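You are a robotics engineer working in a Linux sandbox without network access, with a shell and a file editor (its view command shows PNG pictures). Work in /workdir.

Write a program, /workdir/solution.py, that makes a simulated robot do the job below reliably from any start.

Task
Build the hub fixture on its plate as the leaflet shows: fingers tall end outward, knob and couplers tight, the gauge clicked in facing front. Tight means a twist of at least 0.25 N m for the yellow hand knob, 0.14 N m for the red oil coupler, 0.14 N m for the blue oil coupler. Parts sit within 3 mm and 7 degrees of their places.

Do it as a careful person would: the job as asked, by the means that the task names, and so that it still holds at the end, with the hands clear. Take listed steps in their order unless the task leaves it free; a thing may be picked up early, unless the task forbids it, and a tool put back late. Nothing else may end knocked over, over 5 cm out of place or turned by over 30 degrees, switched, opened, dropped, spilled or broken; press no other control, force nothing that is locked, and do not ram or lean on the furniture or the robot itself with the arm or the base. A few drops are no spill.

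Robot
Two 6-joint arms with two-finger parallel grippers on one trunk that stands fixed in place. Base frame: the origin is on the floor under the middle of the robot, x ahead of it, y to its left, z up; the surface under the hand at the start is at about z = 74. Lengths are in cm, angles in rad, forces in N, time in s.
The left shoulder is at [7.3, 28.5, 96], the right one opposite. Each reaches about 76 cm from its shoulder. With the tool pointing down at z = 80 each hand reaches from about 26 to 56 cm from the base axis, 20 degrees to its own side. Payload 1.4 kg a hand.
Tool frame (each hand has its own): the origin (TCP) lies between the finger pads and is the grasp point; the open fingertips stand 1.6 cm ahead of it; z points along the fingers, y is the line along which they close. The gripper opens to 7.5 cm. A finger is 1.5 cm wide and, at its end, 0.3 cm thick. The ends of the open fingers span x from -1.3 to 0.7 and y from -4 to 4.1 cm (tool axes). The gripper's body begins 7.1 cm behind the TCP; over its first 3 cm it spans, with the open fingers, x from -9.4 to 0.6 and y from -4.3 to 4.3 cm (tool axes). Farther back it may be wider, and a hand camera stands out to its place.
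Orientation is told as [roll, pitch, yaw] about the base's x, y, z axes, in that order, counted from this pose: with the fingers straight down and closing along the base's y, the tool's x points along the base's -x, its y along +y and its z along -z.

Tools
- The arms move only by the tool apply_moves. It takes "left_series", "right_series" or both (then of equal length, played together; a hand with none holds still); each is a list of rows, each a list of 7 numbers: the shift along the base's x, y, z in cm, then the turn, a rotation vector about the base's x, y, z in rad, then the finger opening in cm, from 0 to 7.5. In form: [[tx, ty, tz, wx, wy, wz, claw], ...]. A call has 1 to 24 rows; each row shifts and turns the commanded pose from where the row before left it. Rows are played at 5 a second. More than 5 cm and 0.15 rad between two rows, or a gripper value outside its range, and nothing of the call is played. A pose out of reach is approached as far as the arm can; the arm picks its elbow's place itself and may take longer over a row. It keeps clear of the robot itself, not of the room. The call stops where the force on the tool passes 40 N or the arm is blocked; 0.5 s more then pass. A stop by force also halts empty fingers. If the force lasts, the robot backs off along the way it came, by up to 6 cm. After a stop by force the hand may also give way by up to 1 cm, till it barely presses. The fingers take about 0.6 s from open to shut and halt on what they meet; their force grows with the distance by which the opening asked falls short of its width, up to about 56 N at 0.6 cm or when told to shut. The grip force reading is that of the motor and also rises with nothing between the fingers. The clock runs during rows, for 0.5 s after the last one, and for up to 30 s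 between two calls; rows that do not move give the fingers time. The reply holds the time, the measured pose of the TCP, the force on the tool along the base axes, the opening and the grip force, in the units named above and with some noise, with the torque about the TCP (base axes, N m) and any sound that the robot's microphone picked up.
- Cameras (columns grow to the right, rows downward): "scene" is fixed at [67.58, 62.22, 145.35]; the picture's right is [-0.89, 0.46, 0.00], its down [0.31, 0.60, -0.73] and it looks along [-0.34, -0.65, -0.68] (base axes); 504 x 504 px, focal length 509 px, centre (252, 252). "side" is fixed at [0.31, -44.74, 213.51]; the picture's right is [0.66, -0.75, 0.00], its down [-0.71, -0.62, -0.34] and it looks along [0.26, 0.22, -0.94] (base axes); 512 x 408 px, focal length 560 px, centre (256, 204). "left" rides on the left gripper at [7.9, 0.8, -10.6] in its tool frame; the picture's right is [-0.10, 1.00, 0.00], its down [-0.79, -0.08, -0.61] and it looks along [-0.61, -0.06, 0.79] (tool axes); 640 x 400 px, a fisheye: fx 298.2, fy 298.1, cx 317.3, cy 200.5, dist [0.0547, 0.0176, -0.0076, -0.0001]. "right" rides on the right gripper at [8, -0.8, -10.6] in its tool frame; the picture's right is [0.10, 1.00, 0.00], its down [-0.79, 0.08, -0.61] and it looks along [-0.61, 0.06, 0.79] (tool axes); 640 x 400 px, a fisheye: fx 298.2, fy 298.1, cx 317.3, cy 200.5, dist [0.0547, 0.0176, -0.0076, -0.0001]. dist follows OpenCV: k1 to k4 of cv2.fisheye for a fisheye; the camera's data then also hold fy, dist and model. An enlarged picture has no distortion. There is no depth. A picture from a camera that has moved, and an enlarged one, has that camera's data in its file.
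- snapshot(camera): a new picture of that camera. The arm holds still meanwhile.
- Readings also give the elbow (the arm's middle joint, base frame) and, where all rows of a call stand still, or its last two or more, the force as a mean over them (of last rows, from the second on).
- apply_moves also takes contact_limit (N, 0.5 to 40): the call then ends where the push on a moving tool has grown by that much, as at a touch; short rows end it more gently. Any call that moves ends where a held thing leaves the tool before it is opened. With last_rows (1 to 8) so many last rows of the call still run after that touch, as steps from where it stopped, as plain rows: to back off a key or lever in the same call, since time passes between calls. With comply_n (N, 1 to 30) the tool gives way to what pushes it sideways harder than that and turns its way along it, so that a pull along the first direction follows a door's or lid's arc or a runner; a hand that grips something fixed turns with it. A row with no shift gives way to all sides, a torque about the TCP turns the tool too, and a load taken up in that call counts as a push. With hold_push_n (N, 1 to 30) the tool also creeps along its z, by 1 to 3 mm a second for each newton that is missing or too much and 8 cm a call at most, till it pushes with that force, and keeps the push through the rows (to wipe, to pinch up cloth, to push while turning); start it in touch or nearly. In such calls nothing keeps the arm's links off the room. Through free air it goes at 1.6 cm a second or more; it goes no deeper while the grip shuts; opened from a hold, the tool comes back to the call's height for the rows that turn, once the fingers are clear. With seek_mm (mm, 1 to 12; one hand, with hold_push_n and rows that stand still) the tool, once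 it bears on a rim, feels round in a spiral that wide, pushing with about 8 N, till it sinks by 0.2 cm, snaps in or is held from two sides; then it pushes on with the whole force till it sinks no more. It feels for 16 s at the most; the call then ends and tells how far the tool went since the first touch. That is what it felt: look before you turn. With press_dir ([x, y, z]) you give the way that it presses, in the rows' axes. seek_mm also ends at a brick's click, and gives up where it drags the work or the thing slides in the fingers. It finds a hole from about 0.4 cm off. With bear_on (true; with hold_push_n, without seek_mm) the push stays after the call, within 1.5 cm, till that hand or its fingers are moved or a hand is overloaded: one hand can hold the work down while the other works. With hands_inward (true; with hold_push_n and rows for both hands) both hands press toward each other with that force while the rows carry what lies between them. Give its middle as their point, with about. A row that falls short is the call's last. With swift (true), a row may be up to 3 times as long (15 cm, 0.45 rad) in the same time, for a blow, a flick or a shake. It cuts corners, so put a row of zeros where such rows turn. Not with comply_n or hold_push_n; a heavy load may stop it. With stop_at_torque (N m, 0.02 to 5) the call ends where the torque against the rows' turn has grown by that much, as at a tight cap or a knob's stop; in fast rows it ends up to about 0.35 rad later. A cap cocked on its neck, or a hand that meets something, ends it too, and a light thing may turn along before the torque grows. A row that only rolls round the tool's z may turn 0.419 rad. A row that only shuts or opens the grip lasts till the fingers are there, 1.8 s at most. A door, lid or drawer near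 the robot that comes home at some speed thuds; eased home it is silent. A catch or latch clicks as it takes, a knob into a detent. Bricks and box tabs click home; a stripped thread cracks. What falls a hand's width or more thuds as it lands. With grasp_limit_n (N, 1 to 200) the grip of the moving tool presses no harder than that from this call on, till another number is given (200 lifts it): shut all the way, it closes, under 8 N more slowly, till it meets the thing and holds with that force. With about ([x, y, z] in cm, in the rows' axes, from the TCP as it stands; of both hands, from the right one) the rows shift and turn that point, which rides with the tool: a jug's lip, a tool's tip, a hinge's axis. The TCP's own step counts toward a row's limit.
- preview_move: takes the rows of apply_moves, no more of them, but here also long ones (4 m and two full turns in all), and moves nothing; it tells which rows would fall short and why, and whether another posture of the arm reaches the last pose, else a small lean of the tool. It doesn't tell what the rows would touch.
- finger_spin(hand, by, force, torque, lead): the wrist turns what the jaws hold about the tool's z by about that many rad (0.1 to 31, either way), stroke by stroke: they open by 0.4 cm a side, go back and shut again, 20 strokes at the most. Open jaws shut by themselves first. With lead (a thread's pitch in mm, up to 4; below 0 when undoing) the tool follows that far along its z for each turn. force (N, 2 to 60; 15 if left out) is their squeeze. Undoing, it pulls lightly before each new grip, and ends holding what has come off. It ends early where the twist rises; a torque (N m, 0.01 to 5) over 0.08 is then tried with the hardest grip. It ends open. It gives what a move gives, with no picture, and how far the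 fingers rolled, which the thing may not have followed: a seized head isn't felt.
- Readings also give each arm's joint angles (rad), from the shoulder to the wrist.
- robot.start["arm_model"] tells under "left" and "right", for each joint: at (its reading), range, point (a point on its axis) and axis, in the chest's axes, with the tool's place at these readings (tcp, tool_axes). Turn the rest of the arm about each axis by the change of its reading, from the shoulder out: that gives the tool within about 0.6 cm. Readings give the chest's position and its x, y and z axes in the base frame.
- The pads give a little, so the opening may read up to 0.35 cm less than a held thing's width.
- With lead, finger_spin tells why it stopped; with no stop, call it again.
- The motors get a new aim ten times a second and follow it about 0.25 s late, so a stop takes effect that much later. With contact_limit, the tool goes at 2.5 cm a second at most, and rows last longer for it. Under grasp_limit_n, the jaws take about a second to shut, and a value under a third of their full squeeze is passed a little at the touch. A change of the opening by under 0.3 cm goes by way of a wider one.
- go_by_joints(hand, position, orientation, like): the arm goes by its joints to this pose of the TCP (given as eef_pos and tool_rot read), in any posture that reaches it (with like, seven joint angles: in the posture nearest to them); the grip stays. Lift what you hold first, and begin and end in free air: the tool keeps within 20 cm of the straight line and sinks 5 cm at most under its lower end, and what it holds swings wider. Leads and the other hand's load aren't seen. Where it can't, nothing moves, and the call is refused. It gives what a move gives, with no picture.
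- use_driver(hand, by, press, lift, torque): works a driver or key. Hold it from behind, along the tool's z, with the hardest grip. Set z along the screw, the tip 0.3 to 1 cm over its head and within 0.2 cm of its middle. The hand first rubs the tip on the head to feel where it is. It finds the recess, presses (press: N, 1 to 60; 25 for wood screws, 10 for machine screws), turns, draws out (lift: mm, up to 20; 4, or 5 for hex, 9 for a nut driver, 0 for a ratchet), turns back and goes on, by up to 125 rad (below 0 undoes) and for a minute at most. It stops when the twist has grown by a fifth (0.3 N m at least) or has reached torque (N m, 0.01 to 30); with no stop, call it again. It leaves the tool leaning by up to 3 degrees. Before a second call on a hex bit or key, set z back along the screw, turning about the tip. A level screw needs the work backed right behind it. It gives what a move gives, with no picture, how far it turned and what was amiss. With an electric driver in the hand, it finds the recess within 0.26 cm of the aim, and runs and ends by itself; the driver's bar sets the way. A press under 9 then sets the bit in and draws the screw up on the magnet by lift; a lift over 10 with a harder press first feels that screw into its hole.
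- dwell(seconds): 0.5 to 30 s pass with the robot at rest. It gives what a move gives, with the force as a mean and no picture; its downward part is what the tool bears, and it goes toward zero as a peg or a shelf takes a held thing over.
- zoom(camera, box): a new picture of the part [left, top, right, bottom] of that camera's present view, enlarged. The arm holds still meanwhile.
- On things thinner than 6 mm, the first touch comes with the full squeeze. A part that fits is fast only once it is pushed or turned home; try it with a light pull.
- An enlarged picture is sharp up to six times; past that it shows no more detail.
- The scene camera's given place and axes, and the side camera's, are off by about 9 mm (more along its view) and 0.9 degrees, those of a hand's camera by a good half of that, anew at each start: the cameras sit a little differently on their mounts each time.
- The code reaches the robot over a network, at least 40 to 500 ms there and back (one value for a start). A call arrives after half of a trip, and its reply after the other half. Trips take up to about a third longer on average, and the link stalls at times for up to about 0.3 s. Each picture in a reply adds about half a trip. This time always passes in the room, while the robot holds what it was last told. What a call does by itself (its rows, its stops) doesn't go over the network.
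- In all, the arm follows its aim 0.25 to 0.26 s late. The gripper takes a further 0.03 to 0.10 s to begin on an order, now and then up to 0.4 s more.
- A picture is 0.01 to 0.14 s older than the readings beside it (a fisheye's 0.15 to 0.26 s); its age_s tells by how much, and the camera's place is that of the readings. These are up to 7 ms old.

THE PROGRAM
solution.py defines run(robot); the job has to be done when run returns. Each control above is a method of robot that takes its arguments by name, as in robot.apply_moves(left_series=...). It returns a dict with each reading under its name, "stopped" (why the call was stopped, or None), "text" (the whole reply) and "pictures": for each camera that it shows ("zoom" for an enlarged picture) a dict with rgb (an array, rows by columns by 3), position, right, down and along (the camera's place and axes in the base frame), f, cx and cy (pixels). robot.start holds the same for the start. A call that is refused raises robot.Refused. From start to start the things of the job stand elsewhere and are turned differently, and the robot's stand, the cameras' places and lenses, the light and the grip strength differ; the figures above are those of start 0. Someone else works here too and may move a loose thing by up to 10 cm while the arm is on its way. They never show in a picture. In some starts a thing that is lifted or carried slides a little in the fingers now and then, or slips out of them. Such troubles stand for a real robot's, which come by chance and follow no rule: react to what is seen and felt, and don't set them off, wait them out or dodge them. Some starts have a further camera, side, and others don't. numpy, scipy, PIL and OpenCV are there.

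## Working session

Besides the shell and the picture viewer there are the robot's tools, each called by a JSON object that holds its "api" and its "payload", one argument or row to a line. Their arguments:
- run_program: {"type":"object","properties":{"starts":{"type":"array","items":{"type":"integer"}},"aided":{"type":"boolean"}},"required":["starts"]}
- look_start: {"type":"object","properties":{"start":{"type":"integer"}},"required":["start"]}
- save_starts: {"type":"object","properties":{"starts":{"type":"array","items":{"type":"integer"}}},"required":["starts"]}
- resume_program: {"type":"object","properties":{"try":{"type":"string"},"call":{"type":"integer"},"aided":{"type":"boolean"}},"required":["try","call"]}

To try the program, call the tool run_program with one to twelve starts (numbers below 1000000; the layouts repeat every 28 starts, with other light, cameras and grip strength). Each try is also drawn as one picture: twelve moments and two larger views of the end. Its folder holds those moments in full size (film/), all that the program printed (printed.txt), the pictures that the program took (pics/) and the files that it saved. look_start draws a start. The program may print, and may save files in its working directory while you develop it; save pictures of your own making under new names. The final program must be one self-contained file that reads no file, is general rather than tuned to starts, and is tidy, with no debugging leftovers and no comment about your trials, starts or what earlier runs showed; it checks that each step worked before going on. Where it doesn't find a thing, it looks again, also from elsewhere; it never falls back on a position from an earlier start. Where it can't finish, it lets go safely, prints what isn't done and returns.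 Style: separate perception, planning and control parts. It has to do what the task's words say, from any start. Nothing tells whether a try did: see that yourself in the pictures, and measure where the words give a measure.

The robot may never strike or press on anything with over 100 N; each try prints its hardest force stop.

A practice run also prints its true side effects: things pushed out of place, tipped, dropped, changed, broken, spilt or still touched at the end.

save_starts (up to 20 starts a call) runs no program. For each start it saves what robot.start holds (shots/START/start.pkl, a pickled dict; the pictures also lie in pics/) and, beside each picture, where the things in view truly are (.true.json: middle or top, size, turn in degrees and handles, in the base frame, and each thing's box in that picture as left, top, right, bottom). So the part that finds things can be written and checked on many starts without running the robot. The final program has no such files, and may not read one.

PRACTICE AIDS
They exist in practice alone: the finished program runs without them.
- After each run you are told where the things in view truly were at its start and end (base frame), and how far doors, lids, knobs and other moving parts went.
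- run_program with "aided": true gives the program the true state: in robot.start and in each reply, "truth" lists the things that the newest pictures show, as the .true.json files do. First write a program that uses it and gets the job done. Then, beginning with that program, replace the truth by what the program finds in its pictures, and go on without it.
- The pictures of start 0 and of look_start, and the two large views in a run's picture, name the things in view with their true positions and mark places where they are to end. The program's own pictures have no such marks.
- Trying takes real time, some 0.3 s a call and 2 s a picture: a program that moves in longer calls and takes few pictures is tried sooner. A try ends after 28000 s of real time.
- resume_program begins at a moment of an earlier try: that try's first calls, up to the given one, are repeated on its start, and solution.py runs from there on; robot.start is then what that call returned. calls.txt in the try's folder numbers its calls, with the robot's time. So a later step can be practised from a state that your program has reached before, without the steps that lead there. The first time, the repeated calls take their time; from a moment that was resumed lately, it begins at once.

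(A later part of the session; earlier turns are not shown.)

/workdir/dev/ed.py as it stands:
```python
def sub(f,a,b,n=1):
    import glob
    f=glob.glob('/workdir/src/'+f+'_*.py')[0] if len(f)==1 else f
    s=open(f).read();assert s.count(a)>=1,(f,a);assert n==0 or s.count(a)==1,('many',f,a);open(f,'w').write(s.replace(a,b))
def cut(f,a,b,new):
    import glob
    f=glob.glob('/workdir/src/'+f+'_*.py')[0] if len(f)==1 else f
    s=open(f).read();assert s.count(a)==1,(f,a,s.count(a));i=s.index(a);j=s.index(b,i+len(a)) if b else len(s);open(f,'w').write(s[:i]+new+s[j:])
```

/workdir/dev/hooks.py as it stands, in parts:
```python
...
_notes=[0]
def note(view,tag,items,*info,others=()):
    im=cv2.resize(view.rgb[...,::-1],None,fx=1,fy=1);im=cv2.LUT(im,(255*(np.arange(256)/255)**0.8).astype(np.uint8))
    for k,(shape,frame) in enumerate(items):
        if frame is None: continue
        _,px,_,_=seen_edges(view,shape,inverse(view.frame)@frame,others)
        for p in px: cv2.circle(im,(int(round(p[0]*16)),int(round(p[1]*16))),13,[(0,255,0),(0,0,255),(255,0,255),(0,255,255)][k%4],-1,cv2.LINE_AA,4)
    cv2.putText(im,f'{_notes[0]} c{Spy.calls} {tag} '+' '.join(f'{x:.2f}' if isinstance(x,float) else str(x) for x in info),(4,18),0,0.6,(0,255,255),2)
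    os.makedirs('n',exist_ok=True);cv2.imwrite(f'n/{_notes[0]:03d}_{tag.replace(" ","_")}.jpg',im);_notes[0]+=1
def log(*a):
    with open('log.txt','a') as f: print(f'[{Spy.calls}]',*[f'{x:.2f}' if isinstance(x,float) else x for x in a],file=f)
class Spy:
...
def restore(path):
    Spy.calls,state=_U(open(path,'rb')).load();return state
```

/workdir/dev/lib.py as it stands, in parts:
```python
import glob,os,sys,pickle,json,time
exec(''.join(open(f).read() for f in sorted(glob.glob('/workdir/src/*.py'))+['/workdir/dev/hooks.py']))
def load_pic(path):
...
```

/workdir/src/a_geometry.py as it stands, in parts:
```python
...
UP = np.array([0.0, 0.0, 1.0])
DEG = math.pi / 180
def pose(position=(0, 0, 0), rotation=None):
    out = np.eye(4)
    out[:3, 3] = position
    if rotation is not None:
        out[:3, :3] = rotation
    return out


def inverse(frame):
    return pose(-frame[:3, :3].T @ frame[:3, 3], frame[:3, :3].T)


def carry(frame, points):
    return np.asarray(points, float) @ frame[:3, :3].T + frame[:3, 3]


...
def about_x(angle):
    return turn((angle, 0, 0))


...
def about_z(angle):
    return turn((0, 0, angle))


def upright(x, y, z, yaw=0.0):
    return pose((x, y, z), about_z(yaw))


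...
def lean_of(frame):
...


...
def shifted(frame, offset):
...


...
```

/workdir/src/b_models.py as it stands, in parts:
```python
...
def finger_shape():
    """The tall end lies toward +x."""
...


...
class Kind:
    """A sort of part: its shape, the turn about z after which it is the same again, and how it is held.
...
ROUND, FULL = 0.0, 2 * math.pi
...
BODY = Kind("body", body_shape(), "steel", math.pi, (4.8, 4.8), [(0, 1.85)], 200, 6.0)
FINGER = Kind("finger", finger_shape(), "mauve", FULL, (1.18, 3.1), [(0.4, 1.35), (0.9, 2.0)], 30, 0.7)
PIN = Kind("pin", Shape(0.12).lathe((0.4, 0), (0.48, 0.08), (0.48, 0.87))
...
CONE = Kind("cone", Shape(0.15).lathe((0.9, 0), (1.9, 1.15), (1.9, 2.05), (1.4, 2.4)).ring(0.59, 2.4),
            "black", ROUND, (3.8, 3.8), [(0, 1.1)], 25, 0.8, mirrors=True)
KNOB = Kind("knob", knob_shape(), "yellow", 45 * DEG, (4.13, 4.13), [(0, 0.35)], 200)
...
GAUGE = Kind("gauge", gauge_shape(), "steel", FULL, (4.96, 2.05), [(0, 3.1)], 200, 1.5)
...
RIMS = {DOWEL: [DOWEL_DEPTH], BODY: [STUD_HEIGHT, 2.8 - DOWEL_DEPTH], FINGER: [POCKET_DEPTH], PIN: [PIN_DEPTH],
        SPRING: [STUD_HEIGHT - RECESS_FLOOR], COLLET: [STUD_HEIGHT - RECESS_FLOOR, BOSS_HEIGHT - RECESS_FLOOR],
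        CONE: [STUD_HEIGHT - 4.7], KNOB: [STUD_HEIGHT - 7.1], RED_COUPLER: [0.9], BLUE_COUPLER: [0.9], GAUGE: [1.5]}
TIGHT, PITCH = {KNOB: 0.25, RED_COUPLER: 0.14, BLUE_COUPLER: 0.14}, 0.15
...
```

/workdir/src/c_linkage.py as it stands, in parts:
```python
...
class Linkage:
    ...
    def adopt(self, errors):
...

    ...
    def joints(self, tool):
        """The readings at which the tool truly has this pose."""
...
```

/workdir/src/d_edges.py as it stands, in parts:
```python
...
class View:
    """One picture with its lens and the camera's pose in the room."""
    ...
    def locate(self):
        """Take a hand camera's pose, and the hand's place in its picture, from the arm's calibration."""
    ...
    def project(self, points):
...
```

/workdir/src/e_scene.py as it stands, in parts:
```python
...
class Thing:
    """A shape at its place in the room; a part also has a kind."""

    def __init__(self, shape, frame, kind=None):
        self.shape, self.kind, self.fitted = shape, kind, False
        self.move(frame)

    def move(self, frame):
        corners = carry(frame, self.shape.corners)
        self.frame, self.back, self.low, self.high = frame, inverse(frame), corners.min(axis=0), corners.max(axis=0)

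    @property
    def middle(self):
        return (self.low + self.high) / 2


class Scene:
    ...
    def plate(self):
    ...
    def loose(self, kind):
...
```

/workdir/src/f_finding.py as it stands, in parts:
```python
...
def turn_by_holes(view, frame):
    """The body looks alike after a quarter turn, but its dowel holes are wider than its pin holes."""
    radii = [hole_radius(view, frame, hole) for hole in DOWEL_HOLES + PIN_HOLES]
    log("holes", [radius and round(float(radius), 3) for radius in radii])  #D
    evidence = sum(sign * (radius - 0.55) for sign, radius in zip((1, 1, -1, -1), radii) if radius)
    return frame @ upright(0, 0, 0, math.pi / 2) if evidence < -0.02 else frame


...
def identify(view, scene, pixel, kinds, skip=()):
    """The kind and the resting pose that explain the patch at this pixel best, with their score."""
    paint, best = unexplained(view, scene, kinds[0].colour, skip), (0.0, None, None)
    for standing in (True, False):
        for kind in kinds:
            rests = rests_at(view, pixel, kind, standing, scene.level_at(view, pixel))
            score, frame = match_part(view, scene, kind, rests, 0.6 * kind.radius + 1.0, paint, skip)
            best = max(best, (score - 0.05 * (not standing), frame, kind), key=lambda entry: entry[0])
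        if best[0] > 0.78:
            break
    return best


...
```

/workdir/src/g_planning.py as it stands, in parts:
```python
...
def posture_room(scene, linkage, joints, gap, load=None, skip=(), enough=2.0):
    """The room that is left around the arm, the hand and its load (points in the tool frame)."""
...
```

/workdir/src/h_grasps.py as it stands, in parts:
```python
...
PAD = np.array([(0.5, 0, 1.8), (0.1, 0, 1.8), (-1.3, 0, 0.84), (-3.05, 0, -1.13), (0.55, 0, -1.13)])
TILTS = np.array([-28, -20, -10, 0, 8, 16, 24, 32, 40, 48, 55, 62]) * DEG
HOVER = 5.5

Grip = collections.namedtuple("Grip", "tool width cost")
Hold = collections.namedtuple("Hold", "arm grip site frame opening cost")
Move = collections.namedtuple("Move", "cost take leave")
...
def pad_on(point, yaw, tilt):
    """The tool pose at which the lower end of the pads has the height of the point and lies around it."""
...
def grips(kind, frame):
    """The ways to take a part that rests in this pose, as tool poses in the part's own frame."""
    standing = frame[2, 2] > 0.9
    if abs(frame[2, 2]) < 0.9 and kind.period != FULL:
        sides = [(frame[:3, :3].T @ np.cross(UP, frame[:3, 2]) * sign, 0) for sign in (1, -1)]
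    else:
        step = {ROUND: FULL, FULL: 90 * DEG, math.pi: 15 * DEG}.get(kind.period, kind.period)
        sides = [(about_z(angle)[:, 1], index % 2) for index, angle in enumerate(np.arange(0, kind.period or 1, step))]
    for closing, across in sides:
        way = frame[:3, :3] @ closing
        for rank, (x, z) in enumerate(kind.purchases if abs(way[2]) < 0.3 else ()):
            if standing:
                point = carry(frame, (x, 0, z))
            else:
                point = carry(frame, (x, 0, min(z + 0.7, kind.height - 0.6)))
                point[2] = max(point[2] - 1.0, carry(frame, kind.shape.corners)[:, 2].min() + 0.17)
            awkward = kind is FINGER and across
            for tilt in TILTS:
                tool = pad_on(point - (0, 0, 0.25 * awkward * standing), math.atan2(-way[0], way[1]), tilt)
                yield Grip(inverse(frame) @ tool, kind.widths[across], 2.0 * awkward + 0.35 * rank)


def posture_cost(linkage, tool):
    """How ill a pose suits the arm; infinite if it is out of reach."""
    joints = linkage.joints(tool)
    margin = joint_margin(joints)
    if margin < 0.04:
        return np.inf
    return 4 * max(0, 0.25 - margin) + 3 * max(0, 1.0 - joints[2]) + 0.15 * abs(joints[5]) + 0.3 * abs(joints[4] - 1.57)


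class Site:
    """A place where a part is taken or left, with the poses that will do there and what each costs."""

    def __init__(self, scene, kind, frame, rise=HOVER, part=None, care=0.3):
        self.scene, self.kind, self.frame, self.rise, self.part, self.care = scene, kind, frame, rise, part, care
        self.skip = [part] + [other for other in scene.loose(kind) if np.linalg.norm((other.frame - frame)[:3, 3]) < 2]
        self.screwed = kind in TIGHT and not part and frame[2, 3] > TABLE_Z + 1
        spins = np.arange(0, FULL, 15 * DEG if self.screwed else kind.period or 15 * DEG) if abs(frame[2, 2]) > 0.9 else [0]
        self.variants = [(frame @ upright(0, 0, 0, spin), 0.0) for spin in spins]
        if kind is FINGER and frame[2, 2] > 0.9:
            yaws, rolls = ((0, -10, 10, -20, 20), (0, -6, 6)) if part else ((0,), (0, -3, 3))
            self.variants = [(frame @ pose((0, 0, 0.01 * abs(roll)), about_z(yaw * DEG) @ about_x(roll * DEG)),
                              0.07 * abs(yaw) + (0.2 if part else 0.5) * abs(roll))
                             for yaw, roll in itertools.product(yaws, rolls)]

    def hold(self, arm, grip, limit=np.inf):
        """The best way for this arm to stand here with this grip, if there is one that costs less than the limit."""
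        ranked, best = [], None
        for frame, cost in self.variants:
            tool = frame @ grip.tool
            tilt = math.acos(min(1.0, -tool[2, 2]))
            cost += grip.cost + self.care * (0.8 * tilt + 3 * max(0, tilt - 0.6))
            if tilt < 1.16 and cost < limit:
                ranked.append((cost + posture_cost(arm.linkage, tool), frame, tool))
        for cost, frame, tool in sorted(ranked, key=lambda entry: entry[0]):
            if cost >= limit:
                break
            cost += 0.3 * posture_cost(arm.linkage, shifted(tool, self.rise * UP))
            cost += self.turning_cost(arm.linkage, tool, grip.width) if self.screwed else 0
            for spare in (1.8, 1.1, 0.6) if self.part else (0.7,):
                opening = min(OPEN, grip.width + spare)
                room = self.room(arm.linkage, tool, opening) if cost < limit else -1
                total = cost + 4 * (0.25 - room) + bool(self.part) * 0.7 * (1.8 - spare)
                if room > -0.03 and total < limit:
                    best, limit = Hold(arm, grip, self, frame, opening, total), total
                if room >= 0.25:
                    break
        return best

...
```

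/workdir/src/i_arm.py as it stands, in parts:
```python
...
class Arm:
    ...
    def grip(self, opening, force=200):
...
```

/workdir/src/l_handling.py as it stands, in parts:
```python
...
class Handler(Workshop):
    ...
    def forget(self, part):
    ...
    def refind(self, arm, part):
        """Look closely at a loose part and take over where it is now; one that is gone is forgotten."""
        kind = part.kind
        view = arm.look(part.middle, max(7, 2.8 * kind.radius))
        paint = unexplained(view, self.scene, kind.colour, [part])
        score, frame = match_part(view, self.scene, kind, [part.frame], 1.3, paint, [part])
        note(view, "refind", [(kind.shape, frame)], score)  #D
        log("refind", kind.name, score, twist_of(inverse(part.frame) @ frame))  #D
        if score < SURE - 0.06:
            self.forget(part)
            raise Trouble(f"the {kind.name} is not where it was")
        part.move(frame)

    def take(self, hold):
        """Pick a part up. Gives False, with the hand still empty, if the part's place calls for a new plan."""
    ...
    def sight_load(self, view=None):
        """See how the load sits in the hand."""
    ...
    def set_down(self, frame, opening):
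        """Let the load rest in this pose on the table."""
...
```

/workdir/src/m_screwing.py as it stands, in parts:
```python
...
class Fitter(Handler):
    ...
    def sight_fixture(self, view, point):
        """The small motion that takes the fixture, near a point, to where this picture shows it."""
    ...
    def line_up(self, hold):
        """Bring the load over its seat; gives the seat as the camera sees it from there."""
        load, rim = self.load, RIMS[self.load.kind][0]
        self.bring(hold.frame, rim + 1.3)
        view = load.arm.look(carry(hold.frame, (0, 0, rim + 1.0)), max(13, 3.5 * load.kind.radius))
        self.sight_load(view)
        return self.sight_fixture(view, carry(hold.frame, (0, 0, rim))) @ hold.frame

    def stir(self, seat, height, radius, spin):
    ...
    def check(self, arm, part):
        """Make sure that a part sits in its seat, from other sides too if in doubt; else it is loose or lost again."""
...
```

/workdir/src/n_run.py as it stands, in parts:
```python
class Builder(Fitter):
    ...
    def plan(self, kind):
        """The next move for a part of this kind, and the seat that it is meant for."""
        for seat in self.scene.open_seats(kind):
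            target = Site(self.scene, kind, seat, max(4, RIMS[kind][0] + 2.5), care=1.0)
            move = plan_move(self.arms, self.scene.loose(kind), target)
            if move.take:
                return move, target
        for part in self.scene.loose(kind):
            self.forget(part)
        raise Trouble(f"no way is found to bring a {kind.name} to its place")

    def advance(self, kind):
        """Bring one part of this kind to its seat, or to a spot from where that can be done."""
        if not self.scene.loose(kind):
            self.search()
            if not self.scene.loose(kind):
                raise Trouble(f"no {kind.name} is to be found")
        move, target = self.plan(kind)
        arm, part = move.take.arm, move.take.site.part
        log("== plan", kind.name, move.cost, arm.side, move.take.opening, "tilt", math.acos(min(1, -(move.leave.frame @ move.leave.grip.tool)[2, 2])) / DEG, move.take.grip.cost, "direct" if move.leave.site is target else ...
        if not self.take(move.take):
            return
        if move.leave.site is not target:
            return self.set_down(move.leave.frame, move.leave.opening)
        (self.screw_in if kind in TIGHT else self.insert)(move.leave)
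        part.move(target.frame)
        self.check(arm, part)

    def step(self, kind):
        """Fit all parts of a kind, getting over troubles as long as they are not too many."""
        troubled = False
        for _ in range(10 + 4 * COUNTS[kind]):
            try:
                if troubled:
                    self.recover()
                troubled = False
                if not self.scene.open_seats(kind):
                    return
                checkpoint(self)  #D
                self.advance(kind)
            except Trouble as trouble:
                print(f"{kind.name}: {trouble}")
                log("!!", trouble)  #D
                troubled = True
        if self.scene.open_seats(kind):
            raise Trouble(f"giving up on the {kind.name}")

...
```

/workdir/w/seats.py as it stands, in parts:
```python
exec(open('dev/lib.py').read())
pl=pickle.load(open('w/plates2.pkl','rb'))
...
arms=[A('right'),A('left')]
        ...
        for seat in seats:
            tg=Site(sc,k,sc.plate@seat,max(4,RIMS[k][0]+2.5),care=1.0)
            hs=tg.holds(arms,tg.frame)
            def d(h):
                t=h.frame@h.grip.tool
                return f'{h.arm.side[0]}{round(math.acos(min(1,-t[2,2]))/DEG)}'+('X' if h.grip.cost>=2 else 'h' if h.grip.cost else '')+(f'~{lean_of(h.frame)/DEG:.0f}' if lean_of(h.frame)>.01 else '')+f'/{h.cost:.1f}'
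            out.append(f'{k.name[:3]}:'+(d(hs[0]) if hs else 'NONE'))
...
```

```bash
cd /workdir; python - <<'E'
exec(open('dev/ed.py').read())
sub('f','radius - 0.55)','radius - 0.54)')
sub('f','''        for kind in kinds:
            rests = rests_at''','''        for kind in (kind for kind in kinds if standing or kind is not BODY):
            rests = rests_at''')
sub('b','''FINGER = Kind("finger", finger_shape(), "mauve", FULL, (1.18, 3.1), [(0.4, 1.35), (0.9, 2.0)], 30, 0.7)''',
'''FINGER = Kind("finger", finger_shape(), "mauve", FULL, (1.18, 3.1), [(0.4, 1.35), (0.9, 2.0), (1.0, 2.4)], 30, 0.7)''')
sub('b','(3.8, 3.8), [(0, 1.1)]','(3.8, 3.8), [(0, 1.15)]')
sub('h','TILTS = np.array([-28, -20, -10, 0, 8, 16, 24, 32, 40, 48, 55, 62]) * DEG','TILTS = np.array([-36, -28, -20, -10, 0, 8, 16, 24, 29, 34, 39, 44, 49, 55, 62]) * DEG')
cut('h','''        way = frame[:3, :3] @ closing''','''def posture_cost''','''        way, lengthwise = frame[:3, :3] @ closing, kind is FINGER and across
        purchases = [SHORT_END] if lengthwise else kind.purchases
        for rank, (x, z) in enumerate(purchases if abs(way[2]) < 0.3 else ()):
            if standing:
                point = carry(frame, (x, 0, z))
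            else:
                point = carry(frame, (x, 0, z + 0.2 if lengthwise else min(z + 0.7, kind.height - 0.6)))
                point[2] = max(point[2] - 1.0, carry(frame, kind.shape.corners)[:, 2].min() + 0.17)
            for tilt in TILTS:
                tool = pad_on(point, math.atan2(-way[0], way[1]), tilt)
                yield Grip(inverse(frame) @ tool, kind.widths[across], 2.5 * lengthwise + 0.35 * rank)


''')
sub('h','HOVER = 5.5\n','HOVER = 5.5\nSHORT_END = (0, 0.72)\nEARLY = 0.4\n')
cut('h','''class Site:''','''    def hold(self, arm''','''class Site:
    """A place where a part is taken or left, with the poses that will do there and what each costs.

    A finger may be taken a little askew. Light parts may be let go early, to slide the last bit into their seats.
    """

    def __init__(self, scene, kind, frame, part=None, seat=False):
        self.scene, self.kind, self.frame, self.part = scene, kind, frame, part
        self.rise, self.care = (max(4, RIMS[kind][0] + 2.5), 1.0) if seat else (HOVER, 0.3)
        self.skip = [part] + [other for other in scene.loose(kind) if np.linalg.norm((other.frame - frame)[:3, 3]) < 2]
        self.screwed = seat and kind in TIGHT
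        spins = np.arange(0, FULL, 15 * DEG if self.screwed else kind.period or 15 * DEG) if abs(frame[2, 2]) > 0.9 else [0]
        self.variants = [(frame @ upright(0, 0, 0, spin), 0.0) for spin in spins]
        if seat and not self.screwed and kind not in (BODY, GAUGE):
            self.variants += [(shifted(variant, EARLY * UP), 0.7) for variant, _ in self.variants]
        if kind is FINGER and seat:
            self.variants += [(frame @ pose(EARLY * UP, about_x(roll * DEG)), 0.45 * abs(roll)) for roll in (-3, 3, -6, 6)]
        elif kind is FINGER and part and frame[2, 2] > 0.9:
            self.variants = [(frame @ pose(0.01 * abs(roll) * UP, about_z(yaw * DEG) @ about_x(roll * DEG)),
                              0.07 * abs(yaw) + 0.2 * abs(roll))
                             for yaw, roll in itertools.product((0, -10, 10, -20, 20), (0, -6, 6))]

''')
sub('h','''        ranked, best = [], None
''','''        ranked, best = [], None
        failures = sum(np.abs(failed - grip.tool).max() < 0.3 for failed in (self.part.failed if self.part else ()))
''')
sub('h','cost += grip.cost + self.care','cost += grip.cost + 0.8 * failures + self.care')
sub('h','''                total = cost + 4''','''                if room > 0 and not self.part:
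                    room = posture_room(self.scene, arm.linkage, arm.linkage.joints(tool), grip.width, skip=self.skip,
                                        enough=room)
                total = cost + 4''')
sub('e','self.shape, self.kind, self.fitted = shape, kind, False','self.shape, self.kind, self.fitted, self.failed = shape, kind, False, []')
sub('e','a part also has a kind."""','a part also has a kind, and the grips that have failed on it."""')
sub('n','Site(self.scene, kind, seat, max(4, RIMS[kind][0] + 2.5), care=1.0)','Site(self.scene, kind, seat, seat=True)')
cut('n','''        if not self.take(move.take):''','''    def step''','''        try:
            if not self.take(move.take):
                return
            if move.leave.site is not target:
                return self.set_down(move.leave.frame, move.leave.opening)
            (self.screw_in if kind in TIGHT else self.insert)(move.leave)
            part.move(target.frame)
            self.check(arm, part)
        except Trouble:
            part.failed.append(move.take.grip.tool)
            raise

''')
sub('n','''"direct" if move''','''"up", (move.leave.frame - move.leave.site.frame)[2, 3], "roll", lean_of(move.leave.frame) / DEG, "direct" if move''')
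sub('m','''        self.sight_load(view)
        return self.sight_fixture(view, carry(hold.frame, (0, 0, rim))) @ hold.frame''','''        self.sight_load(view)
        seat = pose(hold.site.frame[:3, 3], hold.frame[:3, :3])
        return self.sight_fixture(view, carry(seat, (0, 0, rim))) @ seat''')
sub('l','''        note(view, "refind"''','''        if score < 0.78:
            other = identify(view, self.scene, view.project(part.middle), [kind], [part])[:2]
            log("  other", score, other[0], lean_of(other[1]) / DEG if other[0] else 0)  #D
            score, frame = other if other[0] > score + 0.04 else (score, frame)
        note(view, "refind"''')
sub('dev/hooks.py','''_notes[0]+=1''','''raw=dict(jpg=cv2.imencode('.jpg',view.rgb,[cv2.IMWRITE_JPEG_QUALITY,96,cv2.IMWRITE_JPEG_SAMPLING_FACTOR,cv2.IMWRITE_JPEG_SAMPLING_FACTOR_444])[1],call=Spy.calls,frames=[f for _,f in items],side=view.linkage and view.linkage.mirror,errors=view.linkage and view.linkage.errors,**{k:getattr(view,k) for k in 'height width focal centre distortion given frame joints gap table_hues'.split()});pickle.dump(raw,open(f'n/{_notes[0]:03d}.pkl','wb'));_notes[0]+=1''')
open('dev/lib.py','a').write('''
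def raw_view(run,num,b=None):
    d=pickle.load(open(glob.glob(f'/workdir/runs/{run}*')[0]+f'/n/{num:03d}.pkl','rb'));v=View.__new__(View);v.__dict__.update(d);v.rgb=cv2.imdecode(d['jpg'],1);v.forget()
    b=b or state_before(run,d['call']);v.linkage=b.arms[0 if d['side']>0 else 1].linkage;v.linkage.adopt(d['errors']);v.locate();v.b=b;return v
def state_before(run,call):
    fs=sorted(glob.glob(glob.glob(f'/workdir/runs/{run}*')[0]+'/state_*.pkl'),key=lambda p:int(p.split('_')[-1][:-4]))
    return restore(([f for f in fs if int(f.split('_')[-1][:-4])<call] or fs[:1])[-1])
''')
sub('w/seats.py',"Site(sc,k,sc.plate@seat,max(4,RIMS[k][0]+2.5),care=1.0)","Site(sc,k,sc.plate@seat,seat=True)")
sub('w/seats.py',"('X' if h.grip.cost>=2 else 'h' if h.grip.cost else '')","('X' if h.grip.cost>=2 else 'h'*round(h.grip.cost/.35))+'^'*int(h.frame[2,3]>tg.frame[2,3]+.1)")
E
(time python w/seats.py 0,4,9,13 > w/o1.txt &  python w/seats.py 19,21,8,26 > w/o2.txt; wait); cat w/o1.txt w/o2.txt
```

```text
0 [ 44. -13.] dow:r0/0.5 dow:r0/0.5 bod:r0/0.1 fin:r8/0.2 fin:r8/0.2 fin:r0/0.2 fin:r0/0.2 fin:r0/0.3 fin:r0/0.3 fin:r24/0.5 fin:r24/0.5 pin:r8h/0.8 pin:l29h/0.8 spr:r0/0.1 col:r0/0.1 con:r0^/0.8 kno:r0/0.1 red:r0/0.1 blu:r0/0.1 gau:r0/0.1
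4 [53.  3.] dow:r29/0.9 dow:l16/0.8 bod:l29/0.4 fin:l34h/1.4 fin:r39hh/2.8 fin:l34h/1.2 fin:l29/0.9 fin:r34/1.3 fin:l24/0.4 fin:r24/0.4 fin:l24/0.5 pin:l34/1.0 pin:l16/0.8 spr:l29/0.4 col:l29/0.4 con:l29^/1.1 kno:l29/0.5 red:r8/0.2 blu:r16/0.4 gau:r29/0.6
9 [58. -9.] dow:r29/0.9 dow:r29/0.9 bod:r34/0.5 fin:r39hh/2.2 fin:r39hh/2.3 fin:r34h^~6/5.2 fin:l62h/4.3 fin:r28/2.4 fin:l39/0.9 fin:r24/0.5 fin:r24/0.5 pin:l55h/3.4 pin:r29h/1.4 spr:r34/0.5 col:r34/0.5 con:r34^/1.2 kno:r34/0.7 red:r8/0.2 blu:r24/0.5 gau:r34/0.5
13 [57.  8.] dow:l34/1.5 dow:l16/0.8 bod:l34/0.5 fin:l34h/1.9 fin:l34h^~6/4.8 fin:l34h/1.9 fin:l28/1.5 fin:r55/3.6 fin:l24/0.5 fin:r34/0.5 fin:l24/0.5 pin:l39/1.7 pin:l24h/0.9 spr:l34/0.5 col:l34/0.5 con:l34^/1.2 kno:l34/0.7 red:r16/0.4 blu:r29/0.6 gau:r44/1.3
19 [58. -2.] dow:r34/1.0 dow:l34/1.0 bod:r34/0.7 fin:r44h^/4.0 fin:r44h^/3.6 fin:l49hh^/4.2 fin:l36/3.0 fin:r36h/2.4 fin:l29/0.5 fin:r24/0.4 fin:r24/0.6 pin:l49h/2.5 pin:l34h/1.0 spr:r34/0.7 col:r34/0.7 con:r34^/1.4 kno:r39/0.9 red:r8/0.3 blu:r24/0.4 gau:r34/0.7
21 [58.  9.] dow:l39^/1.7 dow:l24/0.9 bod:l34/0.5 fin:l39hh/2.4 fin:NONE fin:l39hh/2.4 fin:l28/2.6 fin:r62h/4.3 fin:l24/0.5 fin:r34/0.8 fin:l24/0.5 pin:l39h/1.9 pin:l24h/0.9 spr:l34/0.5 col:l34/0.5 con:l34^/1.2 kno:l34/0.7 red:r24/0.5 blu:r34/0.7 gau:r49/1.7
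8 [ 53. -11.] dow:r16/0.7 dow:r16/0.8 bod:r24/0.4 fin:r24/0.8 fin:r24/0.8 fin:r24/1.3 fin:r24/1.3 fin:r0/0.3 fin:r0/0.3 fin:r24/0.5 fin:r24/0.5 pin:l49h/2.3 pin:r8h/0.8 spr:r24/0.4 col:r24/0.4 con:r24^/1.1 kno:r24/0.5 red:r0/0.1 blu:r8/0.2 gau:r24/0.4
26 [ 54. -21.] dow:r16/0.8 dow:r8/0.6 bod:r16/0.3 fin:r24/0.4 fin:r24/0.5 fin:r24/0.6 fin:r16/0.7 fin:r0/0.3 fin:r24/0.7 fin:r24/0.6 fin:r24/0.4 pin:r34h/1.8 pin:r8h/0.8 spr:r16/0.2 col:r16/0.3 con:r16^/1.0 kno:r16/0.3 red:r0/0.1 blu:r8/0.3 gau:r24/0.4
real	0m55.897s
user	0m55.660s
sys	0m0.064s
```

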